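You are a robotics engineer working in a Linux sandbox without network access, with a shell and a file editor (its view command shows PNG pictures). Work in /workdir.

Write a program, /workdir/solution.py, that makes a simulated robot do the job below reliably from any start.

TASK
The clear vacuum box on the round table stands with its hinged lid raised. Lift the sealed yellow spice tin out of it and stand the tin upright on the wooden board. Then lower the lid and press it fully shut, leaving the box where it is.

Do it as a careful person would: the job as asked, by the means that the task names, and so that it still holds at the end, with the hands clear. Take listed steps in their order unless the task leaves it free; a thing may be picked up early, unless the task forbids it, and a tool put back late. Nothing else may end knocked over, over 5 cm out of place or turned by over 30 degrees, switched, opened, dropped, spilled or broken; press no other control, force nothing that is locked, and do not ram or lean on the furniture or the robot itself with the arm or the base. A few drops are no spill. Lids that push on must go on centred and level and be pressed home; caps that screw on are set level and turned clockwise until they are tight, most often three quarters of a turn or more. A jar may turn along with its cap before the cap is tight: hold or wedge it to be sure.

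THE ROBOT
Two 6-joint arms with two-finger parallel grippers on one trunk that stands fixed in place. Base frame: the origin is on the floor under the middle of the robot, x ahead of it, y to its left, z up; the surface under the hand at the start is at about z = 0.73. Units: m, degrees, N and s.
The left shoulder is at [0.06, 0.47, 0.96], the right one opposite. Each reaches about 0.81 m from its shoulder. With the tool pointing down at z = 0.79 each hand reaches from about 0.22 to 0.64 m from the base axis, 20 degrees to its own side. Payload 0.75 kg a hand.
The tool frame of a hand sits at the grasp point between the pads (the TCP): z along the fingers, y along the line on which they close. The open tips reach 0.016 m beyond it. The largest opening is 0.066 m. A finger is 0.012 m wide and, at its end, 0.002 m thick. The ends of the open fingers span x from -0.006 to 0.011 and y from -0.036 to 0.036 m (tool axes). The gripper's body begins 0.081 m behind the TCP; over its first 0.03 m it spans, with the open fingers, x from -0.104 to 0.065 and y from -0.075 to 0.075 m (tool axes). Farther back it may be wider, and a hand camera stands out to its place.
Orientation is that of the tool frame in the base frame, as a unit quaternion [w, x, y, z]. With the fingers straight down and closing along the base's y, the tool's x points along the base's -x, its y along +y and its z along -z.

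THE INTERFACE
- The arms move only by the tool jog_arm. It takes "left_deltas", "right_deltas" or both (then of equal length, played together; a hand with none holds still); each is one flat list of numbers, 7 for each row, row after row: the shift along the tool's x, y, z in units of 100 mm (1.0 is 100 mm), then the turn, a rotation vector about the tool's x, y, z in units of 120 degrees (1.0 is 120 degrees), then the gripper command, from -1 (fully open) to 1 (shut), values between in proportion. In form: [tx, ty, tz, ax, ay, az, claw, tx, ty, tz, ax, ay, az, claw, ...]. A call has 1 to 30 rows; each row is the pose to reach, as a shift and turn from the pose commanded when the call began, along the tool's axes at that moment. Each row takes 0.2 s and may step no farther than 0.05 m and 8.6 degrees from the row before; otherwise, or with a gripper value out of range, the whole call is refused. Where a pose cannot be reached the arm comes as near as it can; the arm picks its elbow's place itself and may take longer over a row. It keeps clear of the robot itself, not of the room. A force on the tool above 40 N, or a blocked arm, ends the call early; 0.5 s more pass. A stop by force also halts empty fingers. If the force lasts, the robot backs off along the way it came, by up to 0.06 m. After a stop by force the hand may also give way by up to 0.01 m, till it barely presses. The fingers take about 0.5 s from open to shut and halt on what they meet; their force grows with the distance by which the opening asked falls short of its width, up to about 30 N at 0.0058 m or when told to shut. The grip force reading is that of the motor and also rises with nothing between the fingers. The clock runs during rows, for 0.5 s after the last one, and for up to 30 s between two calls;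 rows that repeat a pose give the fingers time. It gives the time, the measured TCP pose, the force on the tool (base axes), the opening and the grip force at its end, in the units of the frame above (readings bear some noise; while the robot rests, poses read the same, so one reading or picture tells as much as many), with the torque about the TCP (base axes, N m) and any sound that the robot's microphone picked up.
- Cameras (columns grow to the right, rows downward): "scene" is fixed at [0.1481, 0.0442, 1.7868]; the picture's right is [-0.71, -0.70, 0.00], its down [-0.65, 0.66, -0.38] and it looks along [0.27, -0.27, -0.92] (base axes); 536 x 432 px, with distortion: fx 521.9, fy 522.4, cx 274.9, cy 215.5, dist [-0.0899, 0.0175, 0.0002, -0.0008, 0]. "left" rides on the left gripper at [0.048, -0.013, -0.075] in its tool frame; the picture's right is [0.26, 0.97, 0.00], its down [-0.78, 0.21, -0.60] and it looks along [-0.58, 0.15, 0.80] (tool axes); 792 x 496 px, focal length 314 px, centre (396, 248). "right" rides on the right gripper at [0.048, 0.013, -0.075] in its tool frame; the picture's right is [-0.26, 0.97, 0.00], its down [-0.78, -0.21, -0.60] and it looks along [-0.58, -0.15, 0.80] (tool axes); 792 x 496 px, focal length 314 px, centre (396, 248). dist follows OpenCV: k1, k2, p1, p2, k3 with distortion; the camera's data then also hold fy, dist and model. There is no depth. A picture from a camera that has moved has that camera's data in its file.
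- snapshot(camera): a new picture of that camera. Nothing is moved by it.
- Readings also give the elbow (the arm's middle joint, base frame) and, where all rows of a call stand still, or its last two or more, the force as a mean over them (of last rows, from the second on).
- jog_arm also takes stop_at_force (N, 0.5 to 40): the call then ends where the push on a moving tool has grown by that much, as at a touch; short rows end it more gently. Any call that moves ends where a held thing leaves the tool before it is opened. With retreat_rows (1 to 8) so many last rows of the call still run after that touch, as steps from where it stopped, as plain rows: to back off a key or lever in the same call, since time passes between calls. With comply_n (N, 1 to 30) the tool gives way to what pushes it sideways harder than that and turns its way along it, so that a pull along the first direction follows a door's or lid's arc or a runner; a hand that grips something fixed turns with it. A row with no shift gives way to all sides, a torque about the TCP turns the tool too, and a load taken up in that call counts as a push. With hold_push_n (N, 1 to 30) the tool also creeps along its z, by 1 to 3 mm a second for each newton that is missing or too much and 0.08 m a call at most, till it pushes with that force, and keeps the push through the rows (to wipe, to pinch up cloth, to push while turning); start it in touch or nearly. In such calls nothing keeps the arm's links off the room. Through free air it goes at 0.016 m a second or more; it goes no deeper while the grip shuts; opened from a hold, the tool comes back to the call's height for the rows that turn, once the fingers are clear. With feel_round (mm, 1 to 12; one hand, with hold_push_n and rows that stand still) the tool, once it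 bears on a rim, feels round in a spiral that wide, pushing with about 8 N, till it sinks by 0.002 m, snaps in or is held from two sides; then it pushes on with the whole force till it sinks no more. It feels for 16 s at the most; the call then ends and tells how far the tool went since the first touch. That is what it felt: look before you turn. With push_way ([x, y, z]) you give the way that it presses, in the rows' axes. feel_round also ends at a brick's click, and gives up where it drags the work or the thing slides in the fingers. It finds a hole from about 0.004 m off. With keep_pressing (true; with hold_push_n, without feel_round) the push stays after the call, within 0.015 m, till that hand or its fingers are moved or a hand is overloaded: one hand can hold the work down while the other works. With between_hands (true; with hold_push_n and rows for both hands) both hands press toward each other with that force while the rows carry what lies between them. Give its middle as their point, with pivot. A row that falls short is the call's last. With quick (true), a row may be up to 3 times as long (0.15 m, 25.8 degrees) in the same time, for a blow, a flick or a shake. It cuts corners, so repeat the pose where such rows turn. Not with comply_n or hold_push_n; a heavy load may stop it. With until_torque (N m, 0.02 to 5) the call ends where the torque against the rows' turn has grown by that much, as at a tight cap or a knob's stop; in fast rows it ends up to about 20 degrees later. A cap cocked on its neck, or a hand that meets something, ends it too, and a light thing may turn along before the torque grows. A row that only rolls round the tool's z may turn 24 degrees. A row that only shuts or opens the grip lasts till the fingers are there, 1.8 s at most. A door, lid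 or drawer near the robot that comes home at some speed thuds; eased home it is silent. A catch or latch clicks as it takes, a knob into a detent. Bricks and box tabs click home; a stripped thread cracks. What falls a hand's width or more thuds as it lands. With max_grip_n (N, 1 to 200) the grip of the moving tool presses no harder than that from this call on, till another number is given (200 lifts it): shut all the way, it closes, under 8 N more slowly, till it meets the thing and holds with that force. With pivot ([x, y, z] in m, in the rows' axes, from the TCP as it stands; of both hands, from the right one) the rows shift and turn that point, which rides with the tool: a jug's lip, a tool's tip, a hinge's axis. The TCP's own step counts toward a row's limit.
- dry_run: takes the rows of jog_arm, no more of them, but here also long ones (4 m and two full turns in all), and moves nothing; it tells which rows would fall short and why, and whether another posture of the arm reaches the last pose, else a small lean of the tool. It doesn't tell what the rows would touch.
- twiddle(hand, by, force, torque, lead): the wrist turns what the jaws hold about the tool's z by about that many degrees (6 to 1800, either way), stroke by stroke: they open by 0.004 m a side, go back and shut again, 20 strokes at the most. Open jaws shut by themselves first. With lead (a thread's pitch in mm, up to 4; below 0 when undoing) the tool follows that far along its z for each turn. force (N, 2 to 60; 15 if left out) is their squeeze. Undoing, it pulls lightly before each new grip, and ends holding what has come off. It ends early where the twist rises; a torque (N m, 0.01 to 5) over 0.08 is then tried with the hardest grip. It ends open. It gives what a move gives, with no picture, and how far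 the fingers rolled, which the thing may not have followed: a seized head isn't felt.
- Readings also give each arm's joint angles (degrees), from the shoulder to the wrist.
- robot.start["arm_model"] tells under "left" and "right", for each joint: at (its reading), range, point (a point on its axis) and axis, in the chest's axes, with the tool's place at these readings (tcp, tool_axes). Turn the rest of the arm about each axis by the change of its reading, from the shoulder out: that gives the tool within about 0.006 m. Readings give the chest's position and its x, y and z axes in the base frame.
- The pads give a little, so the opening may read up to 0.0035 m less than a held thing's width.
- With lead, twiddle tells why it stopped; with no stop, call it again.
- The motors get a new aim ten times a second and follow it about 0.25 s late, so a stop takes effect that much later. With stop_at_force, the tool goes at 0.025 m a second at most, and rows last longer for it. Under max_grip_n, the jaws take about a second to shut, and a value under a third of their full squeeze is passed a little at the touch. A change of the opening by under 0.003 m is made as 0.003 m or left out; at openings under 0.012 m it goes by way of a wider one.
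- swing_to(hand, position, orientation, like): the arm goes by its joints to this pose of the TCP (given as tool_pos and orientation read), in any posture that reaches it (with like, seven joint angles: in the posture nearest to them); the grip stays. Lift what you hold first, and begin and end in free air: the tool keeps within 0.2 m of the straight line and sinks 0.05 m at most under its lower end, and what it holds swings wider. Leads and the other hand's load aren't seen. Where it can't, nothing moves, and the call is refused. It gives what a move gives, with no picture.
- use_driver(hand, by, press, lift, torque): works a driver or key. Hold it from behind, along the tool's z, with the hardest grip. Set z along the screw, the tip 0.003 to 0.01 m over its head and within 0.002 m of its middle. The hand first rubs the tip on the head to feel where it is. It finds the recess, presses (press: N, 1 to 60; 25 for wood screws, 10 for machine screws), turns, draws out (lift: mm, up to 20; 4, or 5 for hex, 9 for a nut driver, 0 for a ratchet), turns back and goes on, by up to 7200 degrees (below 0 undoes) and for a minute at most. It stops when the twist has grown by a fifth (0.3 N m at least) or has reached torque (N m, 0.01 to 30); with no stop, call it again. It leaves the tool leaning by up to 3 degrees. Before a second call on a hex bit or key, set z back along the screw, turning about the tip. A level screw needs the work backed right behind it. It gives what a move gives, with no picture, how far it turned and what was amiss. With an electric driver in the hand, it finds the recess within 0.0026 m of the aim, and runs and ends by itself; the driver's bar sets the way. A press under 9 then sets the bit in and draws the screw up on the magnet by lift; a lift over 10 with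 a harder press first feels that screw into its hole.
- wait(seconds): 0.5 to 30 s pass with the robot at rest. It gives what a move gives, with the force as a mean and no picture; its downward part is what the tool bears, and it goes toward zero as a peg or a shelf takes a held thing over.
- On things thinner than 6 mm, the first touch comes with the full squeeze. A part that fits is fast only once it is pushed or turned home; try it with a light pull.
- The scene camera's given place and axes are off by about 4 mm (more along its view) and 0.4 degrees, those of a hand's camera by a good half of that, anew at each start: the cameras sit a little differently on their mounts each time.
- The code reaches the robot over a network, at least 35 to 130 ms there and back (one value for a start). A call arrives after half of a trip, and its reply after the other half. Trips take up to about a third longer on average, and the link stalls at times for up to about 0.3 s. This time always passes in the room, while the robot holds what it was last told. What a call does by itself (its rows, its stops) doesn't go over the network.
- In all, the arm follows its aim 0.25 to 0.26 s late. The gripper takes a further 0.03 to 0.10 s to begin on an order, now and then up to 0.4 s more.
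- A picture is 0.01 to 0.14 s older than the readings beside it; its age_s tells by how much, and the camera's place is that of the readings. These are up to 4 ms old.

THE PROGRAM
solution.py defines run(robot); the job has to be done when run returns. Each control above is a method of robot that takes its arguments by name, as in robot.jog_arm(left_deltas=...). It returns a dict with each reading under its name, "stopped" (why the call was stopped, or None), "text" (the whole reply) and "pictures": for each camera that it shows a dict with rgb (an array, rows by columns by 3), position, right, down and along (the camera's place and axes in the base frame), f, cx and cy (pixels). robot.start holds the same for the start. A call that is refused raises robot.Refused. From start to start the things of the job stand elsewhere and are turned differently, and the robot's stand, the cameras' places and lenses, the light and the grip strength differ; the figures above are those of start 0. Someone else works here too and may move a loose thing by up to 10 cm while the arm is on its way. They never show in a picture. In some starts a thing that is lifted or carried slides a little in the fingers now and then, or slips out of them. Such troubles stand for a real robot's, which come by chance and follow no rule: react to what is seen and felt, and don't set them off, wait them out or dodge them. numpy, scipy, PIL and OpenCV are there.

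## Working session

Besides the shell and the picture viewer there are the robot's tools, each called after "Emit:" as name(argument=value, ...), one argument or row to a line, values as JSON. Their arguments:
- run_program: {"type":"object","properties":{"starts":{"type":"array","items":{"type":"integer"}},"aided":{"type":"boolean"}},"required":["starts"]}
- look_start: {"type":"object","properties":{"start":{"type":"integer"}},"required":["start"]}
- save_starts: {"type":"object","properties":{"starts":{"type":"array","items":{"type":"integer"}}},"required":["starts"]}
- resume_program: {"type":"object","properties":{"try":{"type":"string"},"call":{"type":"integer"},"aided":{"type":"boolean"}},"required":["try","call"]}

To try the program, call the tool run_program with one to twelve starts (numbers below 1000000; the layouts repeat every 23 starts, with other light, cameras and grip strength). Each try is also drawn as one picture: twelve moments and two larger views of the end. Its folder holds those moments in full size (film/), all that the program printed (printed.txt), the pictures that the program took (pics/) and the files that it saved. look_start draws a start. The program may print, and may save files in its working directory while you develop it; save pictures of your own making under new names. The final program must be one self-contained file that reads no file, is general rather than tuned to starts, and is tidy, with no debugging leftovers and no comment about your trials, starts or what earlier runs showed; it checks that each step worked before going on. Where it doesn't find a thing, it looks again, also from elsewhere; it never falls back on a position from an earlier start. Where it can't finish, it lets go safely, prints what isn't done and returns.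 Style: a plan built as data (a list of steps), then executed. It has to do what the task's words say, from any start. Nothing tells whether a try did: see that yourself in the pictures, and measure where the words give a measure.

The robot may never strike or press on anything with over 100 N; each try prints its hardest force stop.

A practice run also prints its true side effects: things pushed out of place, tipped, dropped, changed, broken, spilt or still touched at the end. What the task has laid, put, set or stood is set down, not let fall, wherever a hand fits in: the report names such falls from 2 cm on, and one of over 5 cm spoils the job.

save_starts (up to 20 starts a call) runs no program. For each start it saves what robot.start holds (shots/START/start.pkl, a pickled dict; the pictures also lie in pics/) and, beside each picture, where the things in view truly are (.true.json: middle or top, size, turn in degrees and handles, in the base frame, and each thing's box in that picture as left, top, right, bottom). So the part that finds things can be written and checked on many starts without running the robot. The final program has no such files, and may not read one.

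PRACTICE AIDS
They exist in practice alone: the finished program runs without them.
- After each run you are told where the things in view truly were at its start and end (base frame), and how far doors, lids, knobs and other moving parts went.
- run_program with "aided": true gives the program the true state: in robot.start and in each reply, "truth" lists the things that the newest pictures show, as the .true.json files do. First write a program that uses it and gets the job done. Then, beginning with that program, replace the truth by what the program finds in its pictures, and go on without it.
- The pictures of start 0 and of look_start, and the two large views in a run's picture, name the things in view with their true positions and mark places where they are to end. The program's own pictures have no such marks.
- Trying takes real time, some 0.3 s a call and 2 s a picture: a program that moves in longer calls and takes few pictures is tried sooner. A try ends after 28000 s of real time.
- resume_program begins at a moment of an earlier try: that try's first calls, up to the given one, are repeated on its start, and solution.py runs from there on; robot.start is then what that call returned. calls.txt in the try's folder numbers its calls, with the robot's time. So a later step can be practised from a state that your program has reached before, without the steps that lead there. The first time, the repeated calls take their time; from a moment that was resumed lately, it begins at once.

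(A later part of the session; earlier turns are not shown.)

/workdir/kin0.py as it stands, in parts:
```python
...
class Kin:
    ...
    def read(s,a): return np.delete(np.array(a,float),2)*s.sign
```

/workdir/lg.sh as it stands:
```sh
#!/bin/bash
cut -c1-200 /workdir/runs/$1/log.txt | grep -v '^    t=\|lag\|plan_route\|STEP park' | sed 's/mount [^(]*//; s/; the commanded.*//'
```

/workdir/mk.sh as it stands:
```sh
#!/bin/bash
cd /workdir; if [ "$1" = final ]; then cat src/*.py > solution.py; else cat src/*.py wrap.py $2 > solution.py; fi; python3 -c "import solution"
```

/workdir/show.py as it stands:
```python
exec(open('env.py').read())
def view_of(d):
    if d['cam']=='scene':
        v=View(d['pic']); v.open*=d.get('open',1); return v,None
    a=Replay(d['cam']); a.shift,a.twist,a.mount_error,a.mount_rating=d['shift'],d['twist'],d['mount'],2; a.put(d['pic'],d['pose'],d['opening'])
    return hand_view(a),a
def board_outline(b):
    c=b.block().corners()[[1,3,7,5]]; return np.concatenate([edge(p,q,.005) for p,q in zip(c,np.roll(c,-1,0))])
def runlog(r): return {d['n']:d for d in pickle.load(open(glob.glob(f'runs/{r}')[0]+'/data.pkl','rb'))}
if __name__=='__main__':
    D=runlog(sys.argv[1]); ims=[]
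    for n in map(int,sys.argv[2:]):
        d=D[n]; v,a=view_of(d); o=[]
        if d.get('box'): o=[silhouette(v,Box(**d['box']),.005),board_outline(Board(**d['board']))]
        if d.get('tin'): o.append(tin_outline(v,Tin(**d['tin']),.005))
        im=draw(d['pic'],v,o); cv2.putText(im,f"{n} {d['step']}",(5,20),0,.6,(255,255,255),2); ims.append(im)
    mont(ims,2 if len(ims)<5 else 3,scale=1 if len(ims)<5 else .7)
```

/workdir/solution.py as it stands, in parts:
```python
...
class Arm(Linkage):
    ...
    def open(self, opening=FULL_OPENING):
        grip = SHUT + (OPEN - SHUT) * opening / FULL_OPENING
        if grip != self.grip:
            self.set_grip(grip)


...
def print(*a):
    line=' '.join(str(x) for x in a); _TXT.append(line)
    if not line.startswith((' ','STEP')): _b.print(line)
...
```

```bash
cd /workdir; ./lg.sh 025_start217 | grep 'planning for\|transfer\|Planning\|BOX\|scene' | cut -c1-190 | head -150
```

```text
   scene 1 ([0.569, -0.003, 0.771], 0)
   planning for tin in box frame [0.9, 0.7, 39.7] axis [0. 0. 1.], 3 spots
   transfer ('left', 0.022, (0.003, 0.004), 0.066, 0.3, 'hd -0 tilt 40 lean 0 xz -0.64', [319.5, -154.4, 777.0], [0.0, 0.0, 1.0]) (2.2s)
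Planning anew after: lift the tin: DEV drop
   scene 9 ([0.613, -0.004, 0.762], 90)
   planning for tin in box frame [29.9, 30.0, 33.6] axis [0.01 1.   0.02], 3 spots
   transfer ('left', 0.035, (np.float64(0.004), np.float64(0.016)), 0.056, 3.92, 'hd -20 tilt 46 lean -10 xz 0.70', [609.9, 13.7, 762.6], [-0.6, 0.8, 0.0]) (27.1s)
Planning anew after: look at the tin: the tin is not as it was planned for
   planning for tin in box frame [34.9, 29.6, 27.0] axis [ 0.02  1.   -0.  ], 3 spots
   transfer ('left', 0.035, (np.float64(0.004), np.float64(0.016)), 0, 3.48, 'hd 8 tilt 47 lean -24 xz -0.61', [585.0, 39.3, 762.1], [0.0, 1.0, -0.0]) (44.6s)
   scene 14 ([0.616, -0.007, 0.761], 90)
   planning for tin in box frame [37.3, 30.6, 28.8] axis [ 0.04  1.   -0.02], 3 spots
   transfer ('left', 0.035, (np.float64(0.004), np.float64(0.016)), 0.056, 5.12, 'hd 18 tilt 45 lean 9 xz 0.69', [610.2, 14.4, 762.6], [0.7, 0.7, -0.0]) (46.9s)
Planning anew after: lead the tin to where it can be gripped: the left arm cannot reach [0.605 0.026 0.787]
   scene 19 ([0.617, -0.008, 0.761], 90)
   planning for tin in box frame [32.5, 29.3, 35.5] axis [0.05 1.   0.04], 3 spots
   transfer ('left', 0.035, (np.float64(0.004), np.float64(0.016)), 0.056, 4.4, 'hd 19 tilt 44 lean 7 xz 0.68', [610.4, 13.1, 763.5], [0.7, 0.7, 0.0]) (40.6s)
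   BOX [0.624, -0.058, 0.822] 89.6 [0.72, 0.7, 0.0]
Planning anew after: lead the tin to where it can be gripped: the left arm cannot reach [0.611 0.022 0.789]
   scene 24 ([0.62, -0.01, 0.761], 90)
   planning for tin in box frame [37.8, 31.1, 29.2] axis [ 0.06  1.   -0.03], 3 spots
   transfer ('left', 0.035, (np.float64(0.004), np.float64(0.016)), 0.056, 5.58, 'hd 20 tilt 46 lean 6 xz 0.71', [613.3, 13.3, 763.0], [0.7, 0.7, -0.0]) (40.4s)
Planning anew after: lead the tin to where it can be gripped: the left arm cannot reach [0.61  0.024 0.787]
   scene 29 ([0.618, -0.008, 0.761], 90)
   planning for tin in box frame [35.2, 31.4, 29.3] axis [ 0.13  0.99 -0.02], 3 spots
   transfer ('left', 0.035, (np.float64(0.004), np.float64(0.016)), 0.056, 4.77, 'hd 27 tilt 53 lean -8 xz 0.78', [613.3, 13.9, 762.8], [0.7, 0.7, -0.0]) (42.0s)
Planning anew after: lead the tin to where it can be gripped: the left arm cannot reach [0.608 0.024 0.787]
   scene 34 ([0.627, -0.002, 0.761], 90)
   planning for tin in box frame [37.7, 42.0, 29.6] axis [ 0.08  1.   -0.02], 3 spots
   transfer ('left', 0.05, (np.float64(0.004), np.float64(0.016)), 0, 3.79, 'hd -0 tilt 47 lean 29 xz -0.54', [598.8, 48.7, 762.7], [0.1, 1.0, -0.0]) (50.1s)
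   scene 39 ([0.627, -0.002, 0.761], 90)
   planning for tin in box frame [37.0, 41.5, 30.7] axis [ 0.08  1.   -0.04], 3 spots
   transfer ('left', 0.05, (np.float64(0.004), np.float64(0.016)), 0, 3.39, 'hd 2 tilt 47 lean -26 xz -0.59', [597.9, 49.1, 763.4], [0.1, 1.0, -0.0]) (43.4s)
   scene 43 ([0.627, -0.002, 0.761], 90)
   planning for tin in box frame [38.2, 41.9, 29.0] axis [ 0.08  1.   -0.02], 3 spots
   transfer None (48.5s)
Planning anew after: no arm can get a safe grip on the tin
   scene 45 ([0.627, -0.002, 0.761], 90)
   planning for tin in box frame [38.0, 41.9, 29.1] axis [ 0.07  1.   -0.02], 3 spots
   transfer ('left', 0.05, (np.float64(0.004), np.float64(0.016)), 0, 4.24, 'hd -4 tilt 48 lean 28 xz -0.57', [598.2, 49.4, 762.8], [0.1, 1.0, -0.0]) (49.4s)
   BOX [0.623, -0.056, 0.822] 89.6 [0.71, 0.7, 0.0]
   scene 49 ([0.626, 0.0, 0.761], 90)
   planning for tin in box frame [38.0, 41.9, 29.6] axis [ 0.07  1.   -0.02], 3 spots
   transfer None (51.2s)
Planning anew after: no arm can get a safe grip on the tin
   scene 51 ([0.626, 0.0, 0.761], 90)
   planning for tin in box frame [37.9, 41.9, 29.6] axis [ 0.07  1.   -0.02], 3 spots
   transfer None (53.2s)
Planning anew after: no arm can get a safe grip on the tin
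   scene 53 ([0.626, 0.0, 0.761], 90)
   planning for tin in box frame [38.0, 42.0, 29.3] axis [ 0.08  1.   -0.02], 3 spots
   transfer ('left', 0.05, (np.float64(0.004), np.float64(0.016)), 0, 3.85, 'hd -0 tilt 47 lean 29 xz -0.54', [597.6, 50.5, 762.7], [0.1, 1.0, -0.0]) (51.2s)
   scene 58 ([0.626, 0.001, 0.761], 90)
   planning for tin in box frame [38.1, 42.1, 29.1] axis [ 0.08  1.   -0.02], 3 spots
   transfer ('left', 0.05, (np.float64(0.004), np.float64(0.016)), 0, 3.92, 'hd -0 tilt 47 lean -26 xz -0.58', [596.9, 51.6, 762.7], [0.1, 1.0, -0.0]) (48.8s)
   scene 62 ([0.626, 0.001, 0.761], 90)
   planning for tin in box frame [38.2, 42.2, 29.0] axis [ 0.08  1.   -0.02], 3 spots
   transfer ('left', 0.05, (np.float64(0.004), np.float64(0.016)), 0, 4.0, 'hd -0 tilt 46 lean 29 xz -0.54', [596.7, 51.6, 762.7], [0.1, 1.0, -0.0]) (52.5s)
   scene 66 ([0.626, 0.001, 0.761], 90)
   planning for tin in box frame [37.6, 41.9, 29.8] axis [ 0.06  1.   -0.03], 3 spots
   transfer ('left', 0.05, (np.float64(0.004), np.float64(0.016)), 0, 4.72, 'hd 0 tilt 45 lean -28 xz 0.53', [596.3, 50.7, 762.9], [0.1, 1.0, -0.0]) (47.5s)
   scene 72 ([0.626, 0.001, 0.761], 90)
   planning for tin in box frame [37.8, 42.1, 29.6] axis [ 0.08  1.   -0.02], 3 spots
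   transfer None (47.9s)
Planning anew after: no arm can get a safe grip on the tin
   scene 74 ([0.626, 0.001, 0.761], 90)
   planning for tin in box frame [38.0, 42.0, 29.4] axis [ 0.07  1.   -0.03], 3 spots
   transfer ('left', 0.05, (np.float64(0.004), np.float64(0.016)), 0, 3.58, 'hd 7 tilt 46 lean 31 xz -0.51', [596.8, 51.4, 762.9], [0.1, 1.0, -0.0]) (45.9s)
   BOX [0.622, -0.054, 0.822] 89.6 [0.71, 0.71, 0.0]
   scene 79 ([0.625, 0.002, 0.761], 90)
   planning for tin in box frame [38.0, 42.3, 29.3] axis [ 0.08  1.   -0.02], 3 spots
   transfer ('left', 0.05, (np.float64(0.004), np.float64(0.016)), 0, 3.28, 'hd 10 tilt 47 lean -21 xz -0.63', [595.8, 52.9, 762.8], [0.1, 1.0, -0.0]) (45.8s)
   scene 83 ([0.625, 0.002, 0.761], 90)
   planning for tin in box frame [38.0, 42.2, 29.6] axis [ 0.07  1.   -0.03], 3 spots
   transfer ('left', 0.05, (np.float64(0.004), np.float64(0.016)), 0, 3.72, 'hd 7 tilt 46 lean -23 xz -0.61', [595.8, 52.4, 762.9], [0.1, 1.0, -0.0]) (49.4s)
   scene 87 ([0.625, 0.002, 0.761], 90)
   planning for tin in box frame [38.1, 42.3, 29.2] axis [ 0.08  1.   -0.02], 3 spots
   transfer ('left', 0.05, (np.float64(0.004), np.float64(0.016)), 0, 3.61, 'hd 10 tilt 46 lean -21 xz -0.63', [595.6, 52.9, 762.7], [0.1, 1.0, -0.0]) (50.1s)
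   scene 91 ([0.625, 0.002, 0.761], 90)
   planning for tin in box frame [38.0, 42.2, 29.4] axis [ 0.08  1.   -0.02], 3 spots
   transfer None (44.3s)
Planning anew after: no arm can get a safe grip on the tin
   scene 93 ([0.625, 0.002, 0.761], 90)
   planning for tin in box frame [38.1, 42.2, 29.2] axis [ 0.08  1.   -0.02], 3 spots
   transfer None (46.4s)
Planning anew after: no arm can get a safe grip on the tin
   scene 95 ([0.625, 0.002, 0.761], 90)
   planning for tin in box frame [38.1, 42.3, 29.1] axis [ 0.07  1.   -0.02], 3 spots
   transfer None (47.1s)
Planning anew after: no arm can get a safe grip on the tin
   scene 97 ([0.625, 0.002, 0.761], 90)
   planning for tin in box frame [37.9, 42.2, 29.5] axis [ 0.07  1.   -0.02], 3 spots
   transfer ('left', 0.05, (np.float64(0.004), np.float64(0.016)), 0, 3.49, 'hd 7 tilt 46 lean 31 xz -0.49', [595.9, 52.7, 762.7], [0.1, 1.0, -0.0]) (42.9s)
   scene 102 ([0.625, 0.002, 0.761], 90)
   planning for tin in box frame [37.9, 42.2, 29.4] axis [ 0.08  1.   -0.02], 3 spots
   transfer None (43.0s)
Planning anew after: no arm can get a safe grip on the tin
   scene 104 ([0.625, 0.002, 0.761], 90)
   planning for tin in box frame [37.9, 42.3, 29.4] axis [ 0.07  1.   -0.02], 3 spots
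   transfer None (45.7s)
Planning anew after: no arm can get a safe grip on the tin
   scene 106 ([0.625, 0.002, 0.761], 90)
   planning for tin in box frame [37.8, 42.2, 29.5] axis [ 0.08  1.   -0.02], 3 spots
   transfer ('left', 0.05, (np.float64(0.004), np.float64(0.016)), 0, 3.9, 'hd 0 tilt 46 lean -26 xz -0.57', [596.0, 52.8, 762.6], [0.1, 1.0, -0.0]) (40.4s)
   scene 111 ([0.625, 0.002, 0.761], 90)
   planning for tin in box frame [38.0, 42.4, 29.5] axis [ 0.07  1.   -0.02], 3 spots
   transfer ('left', 0.05, (np.float64(0.004), np.float64(0.016)), 0, 3.87, 'hd -7 tilt 46 lean 26 xz -0.57', [596.0, 52.7, 762.6], [0.1, 1.0, -0.0]) (44.4s)
   scene 115 ([0.625, 0.002, 0.761], 90)
   planning for tin in box frame [38.0, 42.3, 29.5] axis [ 0.07  1.   -0.03], 3 spots
   transfer None (47.3s)
Planning anew after: no arm can get a safe grip on the tin
   scene 117 ([0.625, 0.002, 0.761], 90)
   planning for tin in box frame [37.9, 42.2, 29.7] axis [ 0.08  1.   -0.02], 3 spots
   transfer None (48.9s)
Planning anew after: no arm can get a safe grip on the tin
   scene 119 ([0.625, 0.002, 0.761], 90)
   planning for tin in box frame [38.1, 42.4, 29.2] axis [ 0.07  1.   -0.02], 3 spots
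   transfer None (45.3s)
Planning anew after: no arm can get a safe grip on the tin
   scene 121 ([0.625, 0.002, 0.761], 90)
   planning for tin in box frame [38.1, 42.2, 29.5] axis [ 0.08  1.   -0.02], 3 spots
   transfer None (45.5s)
Planning anew after: no arm can get a safe grip on the tin
   scene 123 ([0.625, 0.002, 0.761], 90)
   planning for tin in box frame [38.0, 42.2, 29.5] axis [ 0.07  1.   -0.02], 3 spots
   transfer ('left', 0.05, (np.float64(0.004), np.float64(0.016)), 0, 4.05, 'hd 4 tilt 45 lean -24 xz -0.58', [595.6, 52.8, 762.7], [0.1, 1.0, -0.0]) (45.6s)
   scene 127 ([0.625, 0.002, 0.761], 90)
   planning for tin in box frame [38.0, 42.4, 29.4] axis [ 0.07  1.   -0.02], 3 spots
   transfer None (52.7s)
Planning anew after: no arm can get a safe grip on the tin
   scene 129 ([0.625, 0.002, 0.761], 90)
   planning for tin in box frame [37.9, 42.3, 29.5] axis [ 0.07  1.   -0.02], 3 spots
   transfer ('left', 0.05, (np.float64(0.004), np.float64(0.016)), 0, 3.87, 'hd 7 tilt 46 lean 31 xz -0.50', [595.8, 52.8, 762.7], [0.1, 1.0, -0.0]) (50.6s)
   scene 133 ([0.625, 0.002, 0.761], 90)
   planning for tin in box frame [37.9, 42.2, 29.7] axis [ 0.07  1.   -0.02], 3 spots
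   transfer None (49.2s)
Planning anew after: no arm can get a safe grip on the tin
   scene 135 ([0.625, 0.002, 0.761], 90)
   planning for tin in box frame [37.9, 42.2, 29.4] axis [ 0.07  1.   -0.02], 3 spots
   transfer ('left', 0.05, (np.float64(0.004), np.float64(0.016)), 0, 4.13, 'hd -4 tilt 46 lean 27 xz -0.55', [595.7, 52.9, 762.8], [0.1, 1.0, -0.0]) (45.6s)
   scene 139 ([0.625, 0.002, 0.761], 90)
   planning for tin in box frame [37.9, 42.1, 29.6] axis [ 0.07  1.   -0.02], 3 spots
   transfer ('left', 0.05, (np.float64(0.004), np.float64(0.016)), 0, 4.43, 'hd 4 tilt 44 lean 24 xz 0.58', [595.5, 52.9, 762.7], [0.1, 1.0, -0.0]) (45.4s)
Planning anew after: lead the tin to where it can be gripped: the fingertips do not get down to the tin
   scene 143 ([0.625, 0.002, 0.761], 90)
```

```bash
cd /workdir && awk '/scene 34 /{p=1} p{print} /scene 43 /{exit}' runs/025_start217/log.txt | cut -c1-170; python3 show.py 025_start217 37 38 41 42
```

```text
   scene 34 ([0.627, -0.002, 0.761], 90)
   find_box: 0.80 [577.0, 5.6] -45.6 (0.9s)
   search_tin: 1.52 [639.6, 11.1, 745.7] [0.76, 0.65, -0.05] (3.3s)
   find_board: 0.75 [319.4, -154.3] -54.9 (0.6s)
STEP park the right arm
STEP look into the tub
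   plan_route: 0.76 m, joints [73. 70. 45.  5. 46.  2.], z 0.917..1.146 (0.0s)
    t=579.5 left at [532.6, 49.0, 914.6] F [-18.0, 16.0, -1.0] o 55.8 g 0.0 slack 23
    t=581.0 left at [533.2, 47.5, 915.0] F [-9.0, 9.0, 0.0] o 65.6 g 0.0 slack 23
   view 35 mount 0.94 [5.7, 1.3, -5.1] ([0.627, -0.002, 0.761], 90)
   register: 90 0.73 shift [3.1, 5.3, 1.0] turn [-1.5, -0.6, 0.0] (1.0s)
   tin 1.56 [633.3, 8.1, 759.6] [0.77, 0.64, -0.02]
   planning for tin in box frame [37.7, 42.0, 29.6] axis [ 0.08  1.   -0.02], 3 spots
   transfer ('left', 0.05, (np.float64(0.004), np.float64(0.016)), 0, 3.79, 'hd -0 tilt 47 lean 29 xz -0.54', [598.8, 48.7, 762.7], [0.1, 1.0, -0.0]) (50.1s)
STEP park the right arm
STEP look at the tin
   plan_route: 0.03 m, joints [ 2. 10. 30. 14. 40. 57.], z 0.899..0.914 (0.0s)
    t=615.4 left at [543.2, 75.4, 899.3] F [16.0, -12.0, -5.0] o 65.6 g 0.1 slack 6
   view 36 mount 0.94 [5.7, 1.3, -5.1] ([0.627, -0.002, 0.761], 90)
   register: 90 0.68 shift [-1.6, -2.5, 0.8] turn [0.6, -0.5, 0.1] (1.0s)
   tin 1.53 [633.5, 7.2, 759.7] [0.77, 0.63, -0.0]
STEP hover over the tin
    t=621.7 left at [586.6, 29.9, 838.9] F [-18.0, 14.0, 2.0] o 65.6 g 0.1 slack 9
    t=622.6 left at [587.0, 27.5, 843.4] F [8.0, -6.0, -8.0] o 65.6 g 0.0 slack 9
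    t=623.4 left at [586.0, 29.3, 840.9] F [6.0, -4.0, 5.0] o 65.6 g 0.1 slack 9
   view 37 mount 0.94 [5.7, 1.3, -5.1] ([0.627, -0.002, 0.761], 90)
   tin 1.53 [634.1, 7.3, 761.0] [0.77, 0.64, 0.0]
      miss at 0.065: [-2.4, 1.8, 0.4]
    t=627.4 left at [586.3, 27.8, 841.8] F [-12.0, 10.0, 4.0] o 65.6 g 0.2 slack 9
   view 38 mount 0.94 [5.7, 1.3, -5.1] ([0.627, -0.002, 0.761], 90)
   tin 1.45 [634.0, 7.3, 761.2] [0.77, 0.64, 0.0]
      miss at 0.065: [0.0, 0.8, -0.1]
STEP lead the tin to where it can be gripped
    t=632.1 left at [587.0, 27.0, 841.8] F [-8.0, 7.0, 3.0] o 0.0 g 20.1 slack 9
    t=634.1 left at [610.9, 5.3, 812.5] F [-24.0, 19.0, 5.0] o 0.0 g 20.2 slack 5
    t=635.1 left at [612.2, 1.8, 807.9] F [-24.0, 17.0, 5.0] o 0.0 g 20.2 slack 3
      lag [-1.1, -0.7, 0.0]
    t=636.1 left at [615.1, -0.7, 804.7] F [-25.0, 20.0, 6.0] o 0.0 g 19.5 slack 2
      lag [-0.7, -0.5, 1.5]
    t=637.2 left at [618.9, -3.9, 804.7] F [-25.0, 20.0, 7.0] o 0.0 g 19.8 slack 0
      lag [0.7, -0.9, 6.1]
    t=638.0 left at [618.6, -4.6, 804.7] F [6.0, -4.0, -2.0] o 0.0 g 19.7 slack 0
    t=643.8 left at [589.8, 29.9, 804.6] F [19.0, -15.0, -6.0] o 0.0 g 19.9 slack 4
STEP park the left arm
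    t=646.5 left at [586.4, 24.9, 901.8] F [-1.0, 1.0, -9.0] o 0.0 g 19.5 slack 14
   plan_route: 0.81 m, joints [72. 71. 36. 12. 78. 52.], z 0.914..1.148 (0.0s)
    t=656.3 left at [233.2, 589.9, 1146.8] F [9.0, 4.0, 8.0] o 0.0 g 20.0 slack 17
STEP park the right arm
STEP survey the table
   scene 39 ([0.627, -0.002, 0.761], 90)
   find_box: 0.81 [576.5, 6.2] -45.4 (0.9s)
   search_tin: 1.51 [638.2, 11.6, 747.7] [0.75, 0.66, 0.02] (3.0s)
   find_board: 0.75 [319.4, -154.6] -55.2 (0.6s)
STEP park the right arm
STEP look into the tub
   plan_route: 0.76 m, joints [73. 71. 48.  5. 43.  1.], z 0.917..1.145 (0.0s)
    t=670.1 left at [531.5, 50.0, 916.0] F [-19.0, 17.0, -1.0] o 0.0 g 19.6 slack 21
    t=671.9 left at [532.2, 48.4, 915.7] F [-20.0, 16.0, -3.0] o 66.0 g 0.1 slack 20
   view 40 mount 0.94 [5.7, 1.3, -5.1] ([0.627, -0.002, 0.761], 90)
   register: 90 0.75 shift [2.8, 6.3, 0.7] turn [-0.8, 0.4, -0.2] (1.1s)
   tin 1.57 [632.0, 9.0, 760.7] [0.76, 0.64, -0.04]
   planning for tin in box frame [37.0, 41.5, 30.7] axis [ 0.08  1.   -0.04], 3 spots
   transfer ('left', 0.05, (np.float64(0.004), np.float64(0.016)), 0, 3.39, 'hd 2 tilt 47 lean -26 xz -0.59', [597.9, 49.1, 763.4], [0.1, 1.0, -0.0]) (43.4s)
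STEP park the right arm
STEP look at the tin
   plan_route: 0.03 m, joints [ 1. 11. 33.  4. 44. 30.], z 0.900..0.916 (0.0s)
    t=705.9 left at [543.3, 76.7, 901.3] F [16.0, -12.0, -4.0] o 66.0 g 0.1 slack 6
   view 41 mount 0.94 [5.7, 1.3, -5.1] ([0.627, -0.002, 0.761], 90)
   register: 90 0.78 shift [-1.1, -2.0, -0.6] turn [0.5, -0.4, -0.3] (1.0s)
   tin 1.63 [634.3, 8.2, 758.5] [0.77, 0.64, -0.02]
STEP hover over the tin
    t=712.3 left at [589.0, 31.1, 839.8] F [-18.0, 16.0, 2.0] o 66.0 g 0.1 slack 9
   view 42 mount 0.94 [5.7, 1.3, -5.1] ([0.627, -0.002, 0.761], 90)
   tin 1.61 [634.1, 9.7, 760.1] [0.77, 0.64, -0.02]
      miss at 0.065: [-0.5, 0.3, -1.6]
STEP lead the tin to where it can be gripped
    t=717.4 left at [589.3, 29.9, 840.4] F [-11.0, 10.0, 2.0] o 0.0 g 22.2 slack 9
    t=719.4 left at [613.0, 10.2, 811.1] F [-24.0, 19.0, 4.0] o 0.0 g 22.1 slack 5
    t=720.4 left at [615.0, 8.6, 807.6] F [-24.0, 20.0, 4.0] o 0.0 g 21.8 slack 4
      lag [-0.8, 1.0, 1.0]
    t=721.3 left at [618.4, 5.3, 803.3] F [-25.0, 20.0, 5.0] o 0.0 g 22.4 slack 2
      lag [-0.1, 0.3, 1.1]
    t=722.3 left at [622.8, 2.6, 803.2] F [-24.0, 20.0, 6.0] o 0.0 g 21.7 slack 0
      lag [1.5, 0.2, 5.5]
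    t=723.1 left at [622.9, 3.0, 803.3] F [7.0, -6.0, -1.0] o 0.0 g 21.5 slack 0
    t=728.9 left at [592.4, 35.2, 801.3] F [19.0, -16.0, -5.0] o 0.0 g 21.7 slack 4
STEP park the left arm
    t=731.7 left at [587.7, 30.3, 898.2] F [-2.0, 2.0, -9.0] o 0.0 g 22.0 slack 14
   plan_route: 0.82 m, joints [72. 71. 36.  5. 78. 33.], z 0.910..1.146 (0.0s)
    t=741.5 left at [229.9, 593.1, 1147.5] F [9.0, 5.0, 8.0] o 0.0 g 21.5 slack 16
STEP park the right arm
STEP survey the table
   scene 43 ([0.627, -0.002, 0.761], 90)
```

```bash
cd /workdir && (echo "WHERE='table'; TILT=70"; cat x_drop.py) > x1.py; ./mk.sh dev x1.py
```

```text
(no output)
```

Emit:
run_program(
  starts=[242,243,244,245,246,247,248,249,250,251,252,253],
  aided=true,
)

```text
start 242: the program ran to its end; ended at 159 s after 72 calls; force stops 0; side effects: none; picture: runs/026_start242/film.png
truly, at the start (base frame, m): spice tin middle [0.559, -0.064, 0.771], turned -135.0 degrees; cheese board middle [0.264, -0.209, 0.736], turned 119.0 degrees; vacuum box lid middle [0.607, -0.112, 0.899], turned to 90.0 degrees (shut 0.0, open 90.0); vacuum box pump middle [0.669, -0.117, 0.887], slid to -0.0 (shut 0.0, open 0.028); vacuum box middle [0.542, -0.082, 0.767], turned -135.0 degrees
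truly, at the end (base frame, m): spice tin middle [0.271, -0.204, 0.777], turned -40.0 degrees; cheese board middle [0.264, -0.209, 0.736], turned 119.0 degrees; vacuum box lid middle [0.559, -0.063, 0.814], turned to -0.0 degrees (shut 0.0, open 90.0)
truly, parts that move: vacuum box lid turns from 0 (shut) to 90 (open) degrees: 90 at the start, -0 to 90 on the way, -0 at the end; vacuum box pump slides from 0 (shut) to 28 (open) mm: -0 at the start, -0 to -0 on the way, -0 at the end; vacuum box air key slides from 0 (shut) to 3 (open) mm: -0 at the start, -0 to -0 on the way, -0 at the end
no DEV drop
The tin stands on the board and the lid is shut.

start 243: the program ran to its end; ended at 345 s after 151 calls; force stops 0; side effects: none; picture: runs/026_start243/film.png
truly, at the start (base frame, m): spice tin middle [0.506, 0.131, 0.771], turned -135.0 degrees; cheese board middle [0.295, -0.05, 0.736], turned 116.0 degrees; vacuum box lid middle [0.554, 0.084, 0.899], turned to 90.0 degrees (shut 0.0, open 90.0); vacuum box pump middle [0.615, 0.078, 0.887], slid to -0.0 (shut 0.0, open 0.028); vacuum box middle [0.488, 0.113, 0.767], turned -135.0 degrees
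truly, at the end (base frame, m): spice tin middle [0.285, -0.049, 0.777], turned 121.0 degrees; cheese board middle [0.295, -0.05, 0.736], turned 116.0 degrees; vacuum box lid middle [0.505, 0.132, 0.814], turned to -0.0 degrees (shut 0.0, open 90.0)
truly, parts that move: vacuum box lid turns from 0 (shut) to 90 (open) degrees: 90 at the start, -0 to 90 on the way, -0 at the end; vacuum box pump slides from 0 (shut) to 28 (open) mm: -0 at the start, -0 to -0 on the way, -0 at the end; vacuum box air key slides from 0 (shut) to 3 (open) mm: -0 at the start, -0 to -0 on the way, -0 at the end
Planning anew after: hover over the tin: the tin is not as it was planned for
Planning anew after: look at the tin: the tin is not as it was planned for
Planning anew after: lift the tin: stopped in row 11 (left hand): the held thing left the tool; the commanded pose is now the measured one
no DEV drop
The tin stands on the board and the lid is shut.

start 244: the program ran to its end; ended at 244 s after 108 calls; force stops 0; side effects: none; picture: runs/026_start244/film.png
truly, at the start (base frame, m): spice tin middle [0.53, -0.035, 0.771], turned -135.0 degrees; cheese board middle [0.308, -0.286, 0.736], turned -18.0 degrees; vacuum box lid middle [0.578, -0.083, 0.899], turned to 90.0 degrees (shut 0.0, open 90.0); vacuum box pump middle [0.64, -0.088, 0.887], slid to -0.0 (shut 0.0, open 0.028); vacuum box middle [0.513, -0.053, 0.767], turned -135.0 degrees
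truly, at the end (base frame, m): spice tin middle [0.329, -0.283, 0.777], turned 153.0 degrees; cheese board middle [0.307, -0.287, 0.736], turned -19.0 degrees; vacuum box lid middle [0.53, -0.034, 0.814], turned to -0.0 degrees (shut 0.0, open 90.0)
truly, parts that move: vacuum box lid turns from 0 (shut) to 90 (open) degrees: 90 at the start, -0 to 90 on the way, -0 at the end; vacuum box pump slides from 0 (shut) to 28 (open) mm: -0 at the start, -0 to -0 on the way, -0 at the end; vacuum box air key slides from 0 (shut) to 3 (open) mm: -0 at the start, -0 to -0 on the way, -0 at the end
Planning anew after: lift the tin: DEV drop
The tin stands on the board and the lid is shut.

start 245: the program ran to its end; ended at 397 s after 168 calls; force stops 0; side effects: none; picture: runs/026_start245/film.png
truly, at the start (base frame, m): spice tin middle [0.554, 0.012, 0.771], turned -135.0 degrees; cheese board middle [0.369, -0.238, 0.736], turned -80.0 degrees; vacuum box lid middle [0.602, -0.035, 0.899], turned to 90.0 degrees (shut 0.0, open 90.0); vacuum box pump middle [0.663, -0.041, 0.887], slid to -0.0 (shut 0.0, open 0.028); vacuum box middle [0.536, -0.006, 0.767], turned -135.0 degrees
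truly, at the end (base frame, m): spice tin middle [0.276, -0.228, 0.777], turned 85.0 degrees; cheese board middle [0.275, -0.225, 0.736], turned -82.0 degrees; vacuum box lid middle [0.553, 0.013, 0.814], turned to -0.0 degrees (shut 0.0, open 90.0)
truly, parts that move: vacuum box lid turns from 0 (shut) to 90 (open) degrees: 90 at the start, -0 to 90 on the way, -0 at the end; vacuum box pump slides from 0 (shut) to 28 (open) mm: -0 at the start, -0 to -0 on the way, -0 at the end; vacuum box air key slides from 0 (shut) to 3 (open) mm: -0 at the start, -0 to -0 on the way, -0 at the end
Planning anew after: lift the tin: DEV drop
Planning anew after: carry the tin: the tin's place is out of reach
Planning anew after: check the board: the board has moved
Planning anew after: lift the tin: stopped in row 7 (right hand): the held thing left the tool; the commanded pose is now the measured one
The tin stands on the board and the lid is shut.

start 246: the program ran to its end; ended at 188 s after 78 calls; force stops 0; side effects: none; picture: runs/026_start246/film.png
truly, at the start (base frame, m): spice tin middle [0.42, 0.146, 0.771], turned -135.0 degrees; cheese board middle [0.315, -0.091, 0.736], turned 139.0 degrees; vacuum box lid middle [0.468, 0.098, 0.899], turned to 90.0 degrees (shut 0.0, open 90.0); vacuum box pump middle [0.529, 0.093, 0.887], slid to -0.0 (shut 0.0, open 0.028); vacuum box middle [0.402, 0.128, 0.767], turned -135.0 degrees
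truly, at the end (base frame, m): spice tin middle [0.317, -0.089, 0.777], turned -127.0 degrees; cheese board middle [0.315, -0.091, 0.736], turned 139.0 degrees; vacuum box lid middle [0.419, 0.147, 0.814], turned to -0.0 degrees (shut 0.0, open 90.0)
truly, parts that move: vacuum box lid turns from 0 (shut) to 90 (open) degrees: 90 at the start, -0 to 90 on the way, -0 at the end; vacuum box pump slides from 0 (shut) to 28 (open) mm: -0 at the start, -0 to -0 on the way, -0 at the end; vacuum box air key slides from 0 (shut) to 3 (open) mm: -0 at the start, -0 to -0 on the way, -0 at the end
Planning anew after: hover over the tin: the tin is not as it was planned for
no DEV drop
The tin stands on the board and the lid is shut.

start 247: the program ran to its end; ended at 277 s after 109 calls; force stops 0; side effects: none; picture: runs/026_start247/film.png
truly, at the start (base frame, m): spice tin middle [0.556, 0.01, 0.771], turned -135.0 degrees; cheese board middle [0.398, -0.24, 0.736], turned 126.0 degrees; vacuum box lid middle [0.604, -0.037, 0.899], turned to 90.0 degrees (shut 0.0, open 90.0); vacuum box air key middle [0.576, -0.081, 0.927], slid to -0.0 (shut 0.0, open 0.003); vacuum box middle [0.538, -0.008, 0.767], turned -135.0 degrees
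truly, at the end (base frame, m): spice tin middle [0.388, -0.227, 0.777], turned -179.0 degrees; cheese board middle [0.398, -0.24, 0.736], turned 126.0 degrees; vacuum box lid middle [0.555, 0.011, 0.814], turned to -0.0 degrees (shut 0.0, open 90.0)
truly, parts that move: vacuum box lid turns from 0 (shut) to 90 (open) degrees: 90 at the start, -0 to 90 on the way, -0 at the end; vacuum box air key slides from 0 (shut) to 3 (open) mm: -0 at the start, -0 to -0 on the way, -0 at the end; vacuum box pump slides from 0 (shut) to 28 (open) mm: -0 at the start, -0 to -0 on the way, -0 at the end
Planning anew after: lift the tin: stopped in row 7 (right hand): the held thing left the tool; the commanded pose is now the measured one
no DEV drop
The tin stands on the board and the lid is shut.

start 248: the program ran to its end; ended at 175 s after 71 calls; force stops 0; side effects: none; picture: runs/026_start248/film.png
truly, at the start (base frame, m): spice tin middle [0.422, 0.073, 0.771], turned -135.0 degrees; cheese board middle [0.257, -0.221, 0.736], turned -146.0 degrees; vacuum box lid middle [0.47, 0.026, 0.899], turned to 90.0 degrees (shut 0.0, open 90.0); vacuum box air key middle [0.442, -0.018, 0.927], slid to -0.0 (shut 0.0, open 0.003); vacuum box pump middle [0.532, 0.02, 0.887], slid to -0.0 (shut 0.0, open 0.028); vacuum box middle [0.404, 0.055, 0.767], turned -135.0 degrees
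truly, at the end (base frame, m): spice tin middle [0.256, -0.219, 0.777], turned -18.0 degrees; cheese board middle [0.257, -0.221, 0.736], turned -146.0 degrees; vacuum box lid middle [0.421, 0.074, 0.814], turned to -0.0 degrees (shut 0.0, open 90.0); folded glasses middle [0.422, -0.493, 0.751], turned -105.0 degrees
truly, parts that move: vacuum box lid turns from 0 (shut) to 90 (open) degrees: 90 at the start, -0 to 90 on the way, -0 at the end; vacuum box air key slides from 0 (shut) to 3 (open) mm: -0 at the start, -0 to -0 on the way, -0 at the end; vacuum box pump slides from 0 (shut) to 28 (open) mm: -0 at the start, -0 to -0 on the way, -0 at the end
no DEV drop
The tin stands on the board and the lid is shut.

start 249: the program ran to its end; ended at 234 s after 108 calls; force stops 0; side effects: none; picture: runs/026_start249/film.png
truly, at the start (base frame, m): spice tin middle [0.523, 0.043, 0.771], turned -135.0 degrees; cheese board middle [0.312, -0.217, 0.736], turned 125.0 degrees; vacuum box lid middle [0.571, -0.005, 0.899], turned to 90.0 degrees (shut 0.0, open 90.0); vacuum box middle [0.506, 0.025, 0.767], turned -135.0 degrees; vacuum box pump middle [0.633, -0.01, 0.887], slid to -0.0 (shut 0.0, open 0.028)
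truly, at the end (base frame, m): spice tin middle [0.311, -0.218, 0.777], turned -143.0 degrees; cheese board middle [0.312, -0.217, 0.736], turned 125.0 degrees; vacuum box lid middle [0.523, 0.044, 0.814], turned to -0.0 degrees (shut 0.0, open 90.0)
truly, parts that move: vacuum box lid turns from 0 (shut) to 90 (open) degrees: 90 at the start, -0 to 90 on the way, -0 at the end; vacuum box pump slides from 0 (shut) to 28 (open) mm: -0 at the start, -0 to -0 on the way, -0 at the end; vacuum box air key slides from 0 (shut) to 3 (open) mm: -0 at the start, -0 to -0 on the way, -0 at the end
no DEV drop
The tin stands on the board and the lid is shut.

start 250: the program ran to its end; ended at 231 s after 112 calls; force stops 0; side effects: none; picture: runs/026_start250/film.png
truly, at the start (base frame, m): spice tin middle [0.406, 0.3, 0.771], turned -90.0 degrees; cheese board middle [0.388, -0.061, 0.736], turned 175.0 degrees; vacuum box lid middle [0.473, 0.301, 0.899], turned to 90.0 degrees (shut 0.0, open 90.0); vacuum box pump middle [0.521, 0.34, 0.887], slid to -0.0 (shut 0.0, open 0.028); vacuum box middle [0.406, 0.275, 0.767], turned -90.0 degrees
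truly, at the end (base frame, m): spice tin middle [0.389, -0.072, 0.777], turned -138.0 degrees; cheese board middle [0.388, -0.061, 0.736], turned 175.0 degrees; vacuum box lid middle [0.405, 0.301, 0.814], turned to -0.0 degrees (shut 0.0, open 90.0); vacuum box pump middle [0.416, 0.34, 0.862], slid to -0.0 (shut 0.0, open 0.028)
truly, parts that move: vacuum box lid turns from 0 (shut) to 90 (open) degrees: 90 at the start, -0 to 90 on the way, -0 at the end; vacuum box pump slides from 0 (shut) to 28 (open) mm: -0 at the start, -0 to -0 on the way, -0 at the end; vacuum box air key slides from 0 (shut) to 3 (open) mm: -0 at the start, -0 to -0 on the way, -0 at the end
Planning anew after: hover over the tin: the tin is not as it was planned for
Planning anew after: lift the tin: stopped in row 11 (left hand): the held thing left the tool; the commanded pose is now the measured one
no DEV drop
The tin stands on the board and the lid is shut.

start 251: the program ran to its end; ended at 160 s after 70 calls; force stops 0; side effects: none; picture: runs/026_start251/film.png
truly, at the start (base frame, m): spice tin middle [0.49, -0.066, 0.771], turned -135.0 degrees; cheese board middle [0.37, -0.293, 0.736], turned -82.0 degrees; vacuum box lid middle [0.538, -0.113, 0.899], turned to 90.0 degrees (shut 0.0, open 90.0); vacuum box pump middle [0.599, -0.119, 0.887], slid to -0.0 (shut 0.0, open 0.028); vacuum box middle [0.472, -0.083, 0.767], turned -135.0 degrees
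truly, at the end (base frame, m): spice tin middle [0.371, -0.291, 0.777], turned -137.0 degrees; cheese board middle [0.37, -0.293, 0.736], turned -82.0 degrees; vacuum box lid middle [0.489, -0.064, 0.814], turned to -0.0 degrees (shut 0.0, open 90.0)
truly, parts that move: vacuum box lid turns from 0 (shut) to 90 (open) degrees: 90 at the start, -0 to 90 on the way, -0 at the end; vacuum box pump slides from 0 (shut) to 28 (open) mm: -0 at the start, -0 to -0 on the way, -0 at the end; vacuum box air key slides from 0 (shut) to 3 (open) mm: -0 at the start, -0 to -0 on the way, -0 at the end
no DEV drop
The tin stands on the board and the lid is shut.

start 252: the program ran to its end; ended at 154 s after 70 calls; force stops 0; side effects: none; picture: runs/026_start252/film.png
truly, at the start (base frame, m): spice tin middle [0.574, -0.079, 0.771], turned -135.0 degrees; cheese board middle [0.419, -0.344, 0.736], turned -169.0 degrees; vacuum box lid middle [0.622, -0.126, 0.899], turned to 90.0 degrees (shut 0.0, open 90.0); vacuum box air key middle [0.594, -0.17, 0.927], slid to -0.0 (shut 0.0, open 0.003); vacuum box pump middle [0.684, -0.132, 0.887], slid to -0.0 (shut 0.0, open 0.028); vacuum box middle [0.556, -0.097, 0.767], turned -135.0 degrees
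truly, at the end (base frame, m): spice tin middle [0.42, -0.348, 0.777], turned -166.0 degrees; cheese board middle [0.419, -0.344, 0.736], turned -169.0 degrees; vacuum box lid middle [0.574, -0.078, 0.814], turned to -0.0 degrees (shut 0.0, open 90.0)
truly, parts that move: vacuum box lid turns from 0 (shut) to 90 (open) degrees: 90 at the start, -0 to 90 on the way, -0 at the end; vacuum box air key slides from 0 (shut) to 3 (open) mm: -0 at the start, -0 to -0 on the way, -0 at the end; vacuum box pump slides from 0 (shut) to 28 (open) mm: -0 at the start, -0 to -0 on the way, -0 at the end
no DEV drop
The tin stands on the board and the lid is shut.

start 253: the program ran to its end; ended at 376 s after 170 calls; force stops 0; side effects: none; picture: runs/026_start253/film.png
truly, at the start (base frame, m): spice tin middle [0.573, -0.078, 0.771], turned -135.0 degrees; cheese board middle [0.366, -0.378, 0.736], turned -172.0 degrees; vacuum box lid middle [0.621, -0.125, 0.899], turned to 90.0 degrees (shut 0.0, open 90.0)
truly, at the end (base frame, m): spice tin middle [0.379, -0.375, 0.777], turned 146.0 degrees; cheese board middle [0.366, -0.378, 0.736], turned -172.0 degrees; vacuum box lid middle [0.572, -0.076, 0.814], turned to -0.0 degrees (shut 0.0, open 90.0)
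truly, parts that move: vacuum box lid turns from 0 (shut) to 90 (open) degrees: 90 at the start, -0 to 90 on the way, -0 at the end; vacuum box pump slides from 0 (shut) to 28 (open) mm: -0 at the start, -0 to -0 on the way, -0 at the end; vacuum box air key slides from 0 (shut) to 3 (open) mm: -0 at the start, -0 to -0 on the way, -0 at the end
Planning anew after: lift the tin: DEV drop
Planning anew after: close in on the tin: the fingers do not get round the tin
The tin stands on the board and the lid is shut.
```

```bash
cd /workdir && ./lg.sh 026_start245 | grep -v 'miss\|register\|view \|follow' | cut -c1-170 | head -130
```

```text
STEP survey the table
   scene 1 ([0.554, 0.012, 0.771], 0)
   find_box: 0.88 [557.1, 10.3] -44.7 (2.9s)
   find_board: 0.92 [373.4, -241.5] -80.4 (3.8s)
STEP look into the tub
   tin 0.85 [558.6, 9.2, 769.0] [0.0, 0.0, 1.0]
   planning for tin in box frame [1.8, 0.3, 39.0] axis [0. 0. 1.], 3 spots
   transfer ('right', 0.003, (0.003, 0.004), 0.066, 0.69, 'hd 65 tilt 44 lean 0 xz -0.69', [373.4, -241.5, 777.0], [0.0, 0.0, 1.0]) (14.6s)
STEP look at the tin
   tin 1.20 [557.1, 10.2, 771.3] [0.0, 0.0, 1.0]
STEP hover over the tin
   tin 1.21 [557.3, 10.5, 771.9] [0.0, 0.0, 1.0]
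STEP line up with the tin
   tin 1.18 [557.3, 10.2, 772.2] [0.0, 0.0, 1.0]
STEP close in on the tin
STEP grip the tin
STEP lift the tin
STEP dev drop
Planning anew after: lift the tin: DEV drop
STEP survey the table
   scene 7 ([0.492, -0.232, 0.756], 90)
   find_box: 0.88 [557.2, 10.2] -44.7 (3.0s)
   search_tin: 1.22 [496.1, -234.3, 761.3] [0.95, -0.3, 0.02] (14.6s)
   find_board: 0.92 [373.4, -241.3] -80.2 (2.4s)
   planning for tin in box frame [128.7, -216.6, 31.3] axis [0.89 0.46 0.02], 3 spots
   transfer ('right', 0.02, (0.003, 0.006), 0.066, 0.35, 'hd -176 tilt 18 lean 8 xz 0.29', [373.4, -241.3, 777.0], [0.0, 0.0, 1.0]) (32.0s)
STEP look at the tin
   tin 1.08 [491.8, -235.2, 756.3] [0.95, -0.32, 0.02]
STEP hover over the tin
   tin 1.24 [491.4, -232.9, 754.1] [0.95, -0.31, -0.01]
   tin 1.17 [492.0, -233.5, 755.4] [0.95, -0.32, 0.02]
STEP line up with the tin
   tin 1.20 [491.8, -232.5, 755.4] [0.95, -0.32, 0.01]
STEP close in on the tin
STEP grip the tin
STEP lift the tin
STEP carry the tin
Planning anew after: carry the tin: the tin's place is out of reach
STEP lift the tin
STEP carry the tin
STEP check the board
   scene 13 ([0.497, -0.312, 0.838], 91)
   find_board: 0.85 [278.5, -228.9] -81.4 (0.6s)
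Planning anew after: check the board: the board has moved
STEP lift the tin
STEP carry the tin
STEP check the board
   scene 14 ([0.457, -0.156, 0.836], 90)
   find_board: 0.86 [278.6, -229.2] -81.6 (1.0s)
STEP bring the tin down
STEP set the tin down
STEP let go of the tin
STEP survey the table
   scene 15 ([0.457, -0.155, 0.756], 90)
   find_box: 0.88 [557.2, 10.2] -44.7 (1.0s)
   search_tin: 1.23 [459.0, -154.5, 774.5] [-0.0, -1.0, 0.05] (5.8s)
   find_board: 0.84 [278.5, -229.0] -81.6 (0.7s)
   planning for tin in box frame [46.0, -186.2, 44.5] axis [ 0.7  -0.71  0.05], 3 spots
   transfer ('right', 0.03, (0.003, 0.006), 0.066, 0.14, 'hd 134 tilt 47 lean 1 xz 0.73', [278.5, -229.0, 777.0], [0.0, 0.0, 1.0]) (5.3s)
STEP look at the tin
   tin 1.04 [452.3, -160.1, 751.6] [0.02, -1.0, 0.03]
STEP hover over the tin
   tin 0.98 [453.3, -157.5, 751.7] [0.01, -1.0, 0.03]
STEP line up with the tin
   tin 1.05 [453.6, -156.1, 752.0] [0.01, -1.0, 0.03]
STEP close in on the tin
STEP grip the tin
STEP lift the tin
   STOPPED stopped in row 7 (right hand): the held thing left the tool
Planning anew after: lift the tin: stopped in row 7 (right hand): the held thing left the tool
STEP survey the table
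   scene 21 ([0.461, -0.154, 0.755], 90)
   find_box: 0.88 [557.2, 10.3] -44.8 (1.0s)
   search_tin: 1.27 [463.5, -153.6, 769.4] [-0.01, -1.0, 0.05] (5.2s)
   find_board: 0.84 [278.5, -229.0] -81.6 (0.6s)
   planning for tin in box frame [48.9, -182.3, 39.4] axis [ 0.7  -0.72  0.05], 3 spots
   transfer ('right', 0.03, (0.003, 0.006), 0.066, 0.14, 'hd 133 tilt 47 lean 1 xz 0.74', [278.5, -229.0, 777.0], [0.0, 0.0, 1.0]) (4.9s)
STEP look at the tin
   tin 1.00 [456.3, -157.8, 749.9] [0.01, -1.0, 0.03]
STEP hover over the tin
   tin 1.05 [457.0, -155.5, 750.5] [0.01, -1.0, 0.03]
   tin 1.04 [457.1, -155.6, 750.6] [0.01, -1.0, 0.03]
STEP line up with the tin
   tin 1.06 [457.4, -154.8, 750.9] [0.0, -1.0, 0.03]
STEP close in on the tin
STEP grip the tin
STEP lift the tin
STEP carry the tin
STEP check the board
   scene 27 ([0.28, -0.23, 0.85], 4)
   find_board: 0.50 [278.1, -228.3] -81.8 (0.6s)
STEP bring the tin down
STEP set the tin down
STEP let go of the tin
STEP survey the table
   scene 28 ([0.276, -0.228, 0.777], 0)
   find_box: 0.88 [557.2, 10.3] -44.7 (0.9s)
   search_tin: 1.15 [281.0, -223.6, 805.1] [0.0, 0.0, 1.0] (3.2s)
   find_board: 0.66 [278.6, -228.8] -81.6 (0.5s)
   plan_lid_push: right (-0.136, -0.065, 0) hd 85 tilt 35 lean -17 xz -0.50 (0.2s)
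   plan_lid_push: left (-0.157, 0, -0.002) hd -5 tilt 25 lean 0 xz -0.42 (0.2s)
STEP look at the lid
   read_lid: 90 true 90.0 (7.1s)
STEP swing the lid down
   BOX [0.607, -0.041, 0.822] 25.8 [0.71, 0.71, 0.0]
STEP look at the lid
   read_lid: 25 true 25.3 (0.8s)
STEP lower the lid
   BOX [0.607, -0.041, 0.822] 6.0 [0.71, 0.71, 0.0]
STEP press the lid home
   BOX [0.607, -0.041, 0.822] -0.0 [0.71, 0.71, 0.0]
STEP survey the table
   scene 31 ([0.276, -0.228, 0.777], 0)
   find_box: 0.88 [557.8, 9.4] -45.0 (0.8s)
   search_tin: 1.15 [281.0, -223.3, 806.6] [0.0, 0.0, 1.0] (3.3s)
   find_board: 0.66 [278.5, -228.9] -81.4 (0.5s)
The tin stands on the board and the lid is shut.
```

View /workdir/runs/026_start245/film.png

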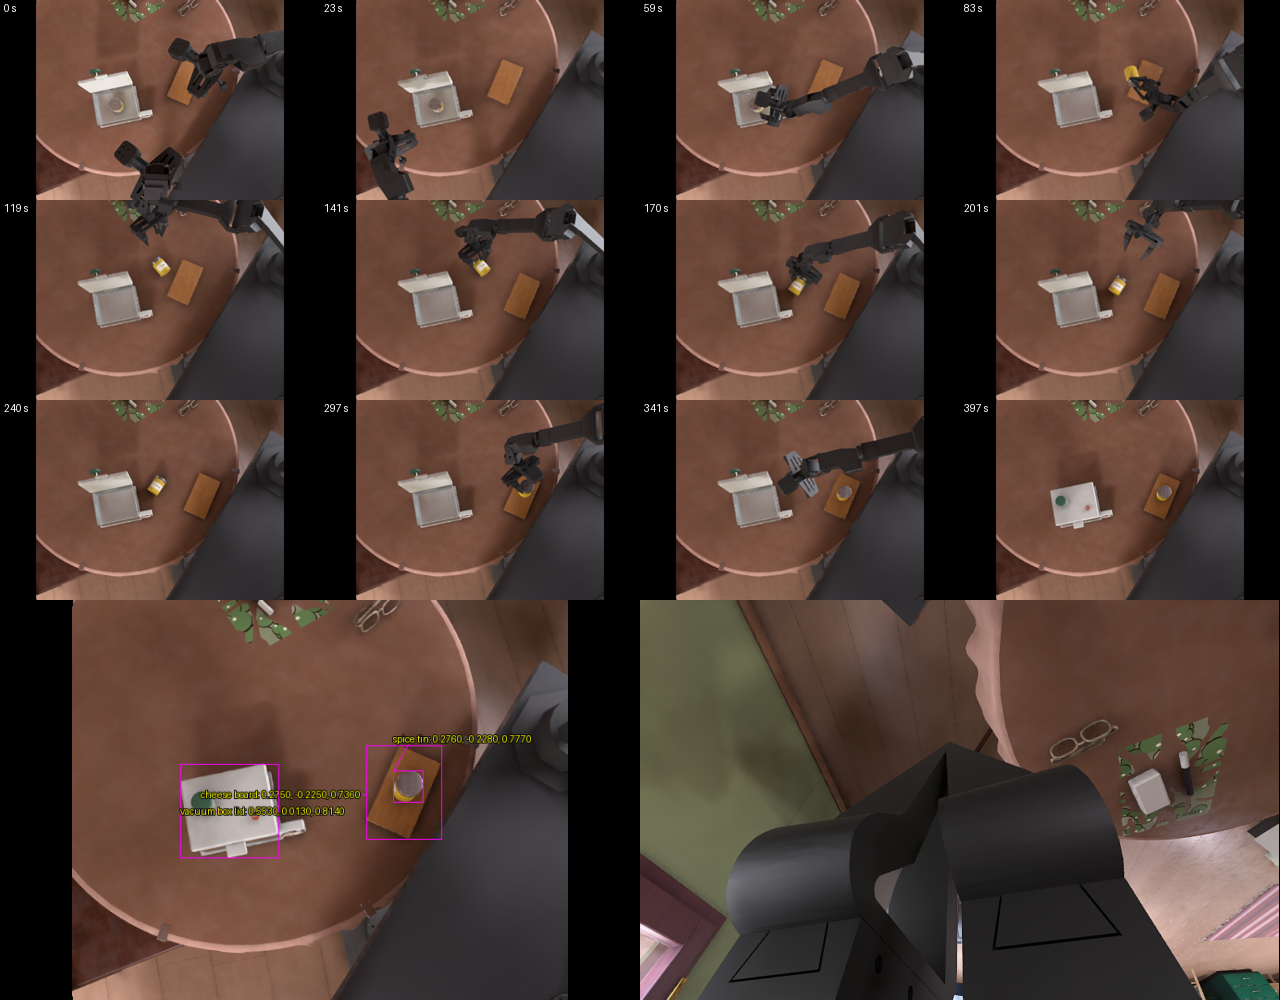

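```bash
cd /workdir && ./mk.sh final && cp solution.py final_v5.py && rm -rf src_v5 && cp -r src src_v5 && wc -l solution.py && awk 'length>120{print FNR}' solution.py; grep -n -i 'truth\|open(\"\|pickle\|debug\|start [0-9]\|trial\|DEV' solution.py; python3 - <<'E'
import ast,re
s=open('/workdir/solution.py').read(); t=ast.parse(s)
names=set()
for n in ast.walk(t):
    if isinstance(n,(ast.FunctionDef,ast.ClassDef)): names.add(n.name)
    elif isinstance(n,ast.Name) and isinstance(n.ctx,ast.Store): names.add(n.id)
    elif isinstance(n,ast.Attribute) and isinstance(n.ctx,ast.Store): names.add(n.attr)
    elif isinstance(n,ast.alias): names.add(n.asname or n.name)
    elif isinstance(n,ast.arg): names.add(n.arg)
print('used once:',[n for n in sorted(names) if len(re.findall(r'\b'+n+r'\b',s))<2])
E
```

```text
1646 solution.py
used once: []grep: warning: stray \ before "
```

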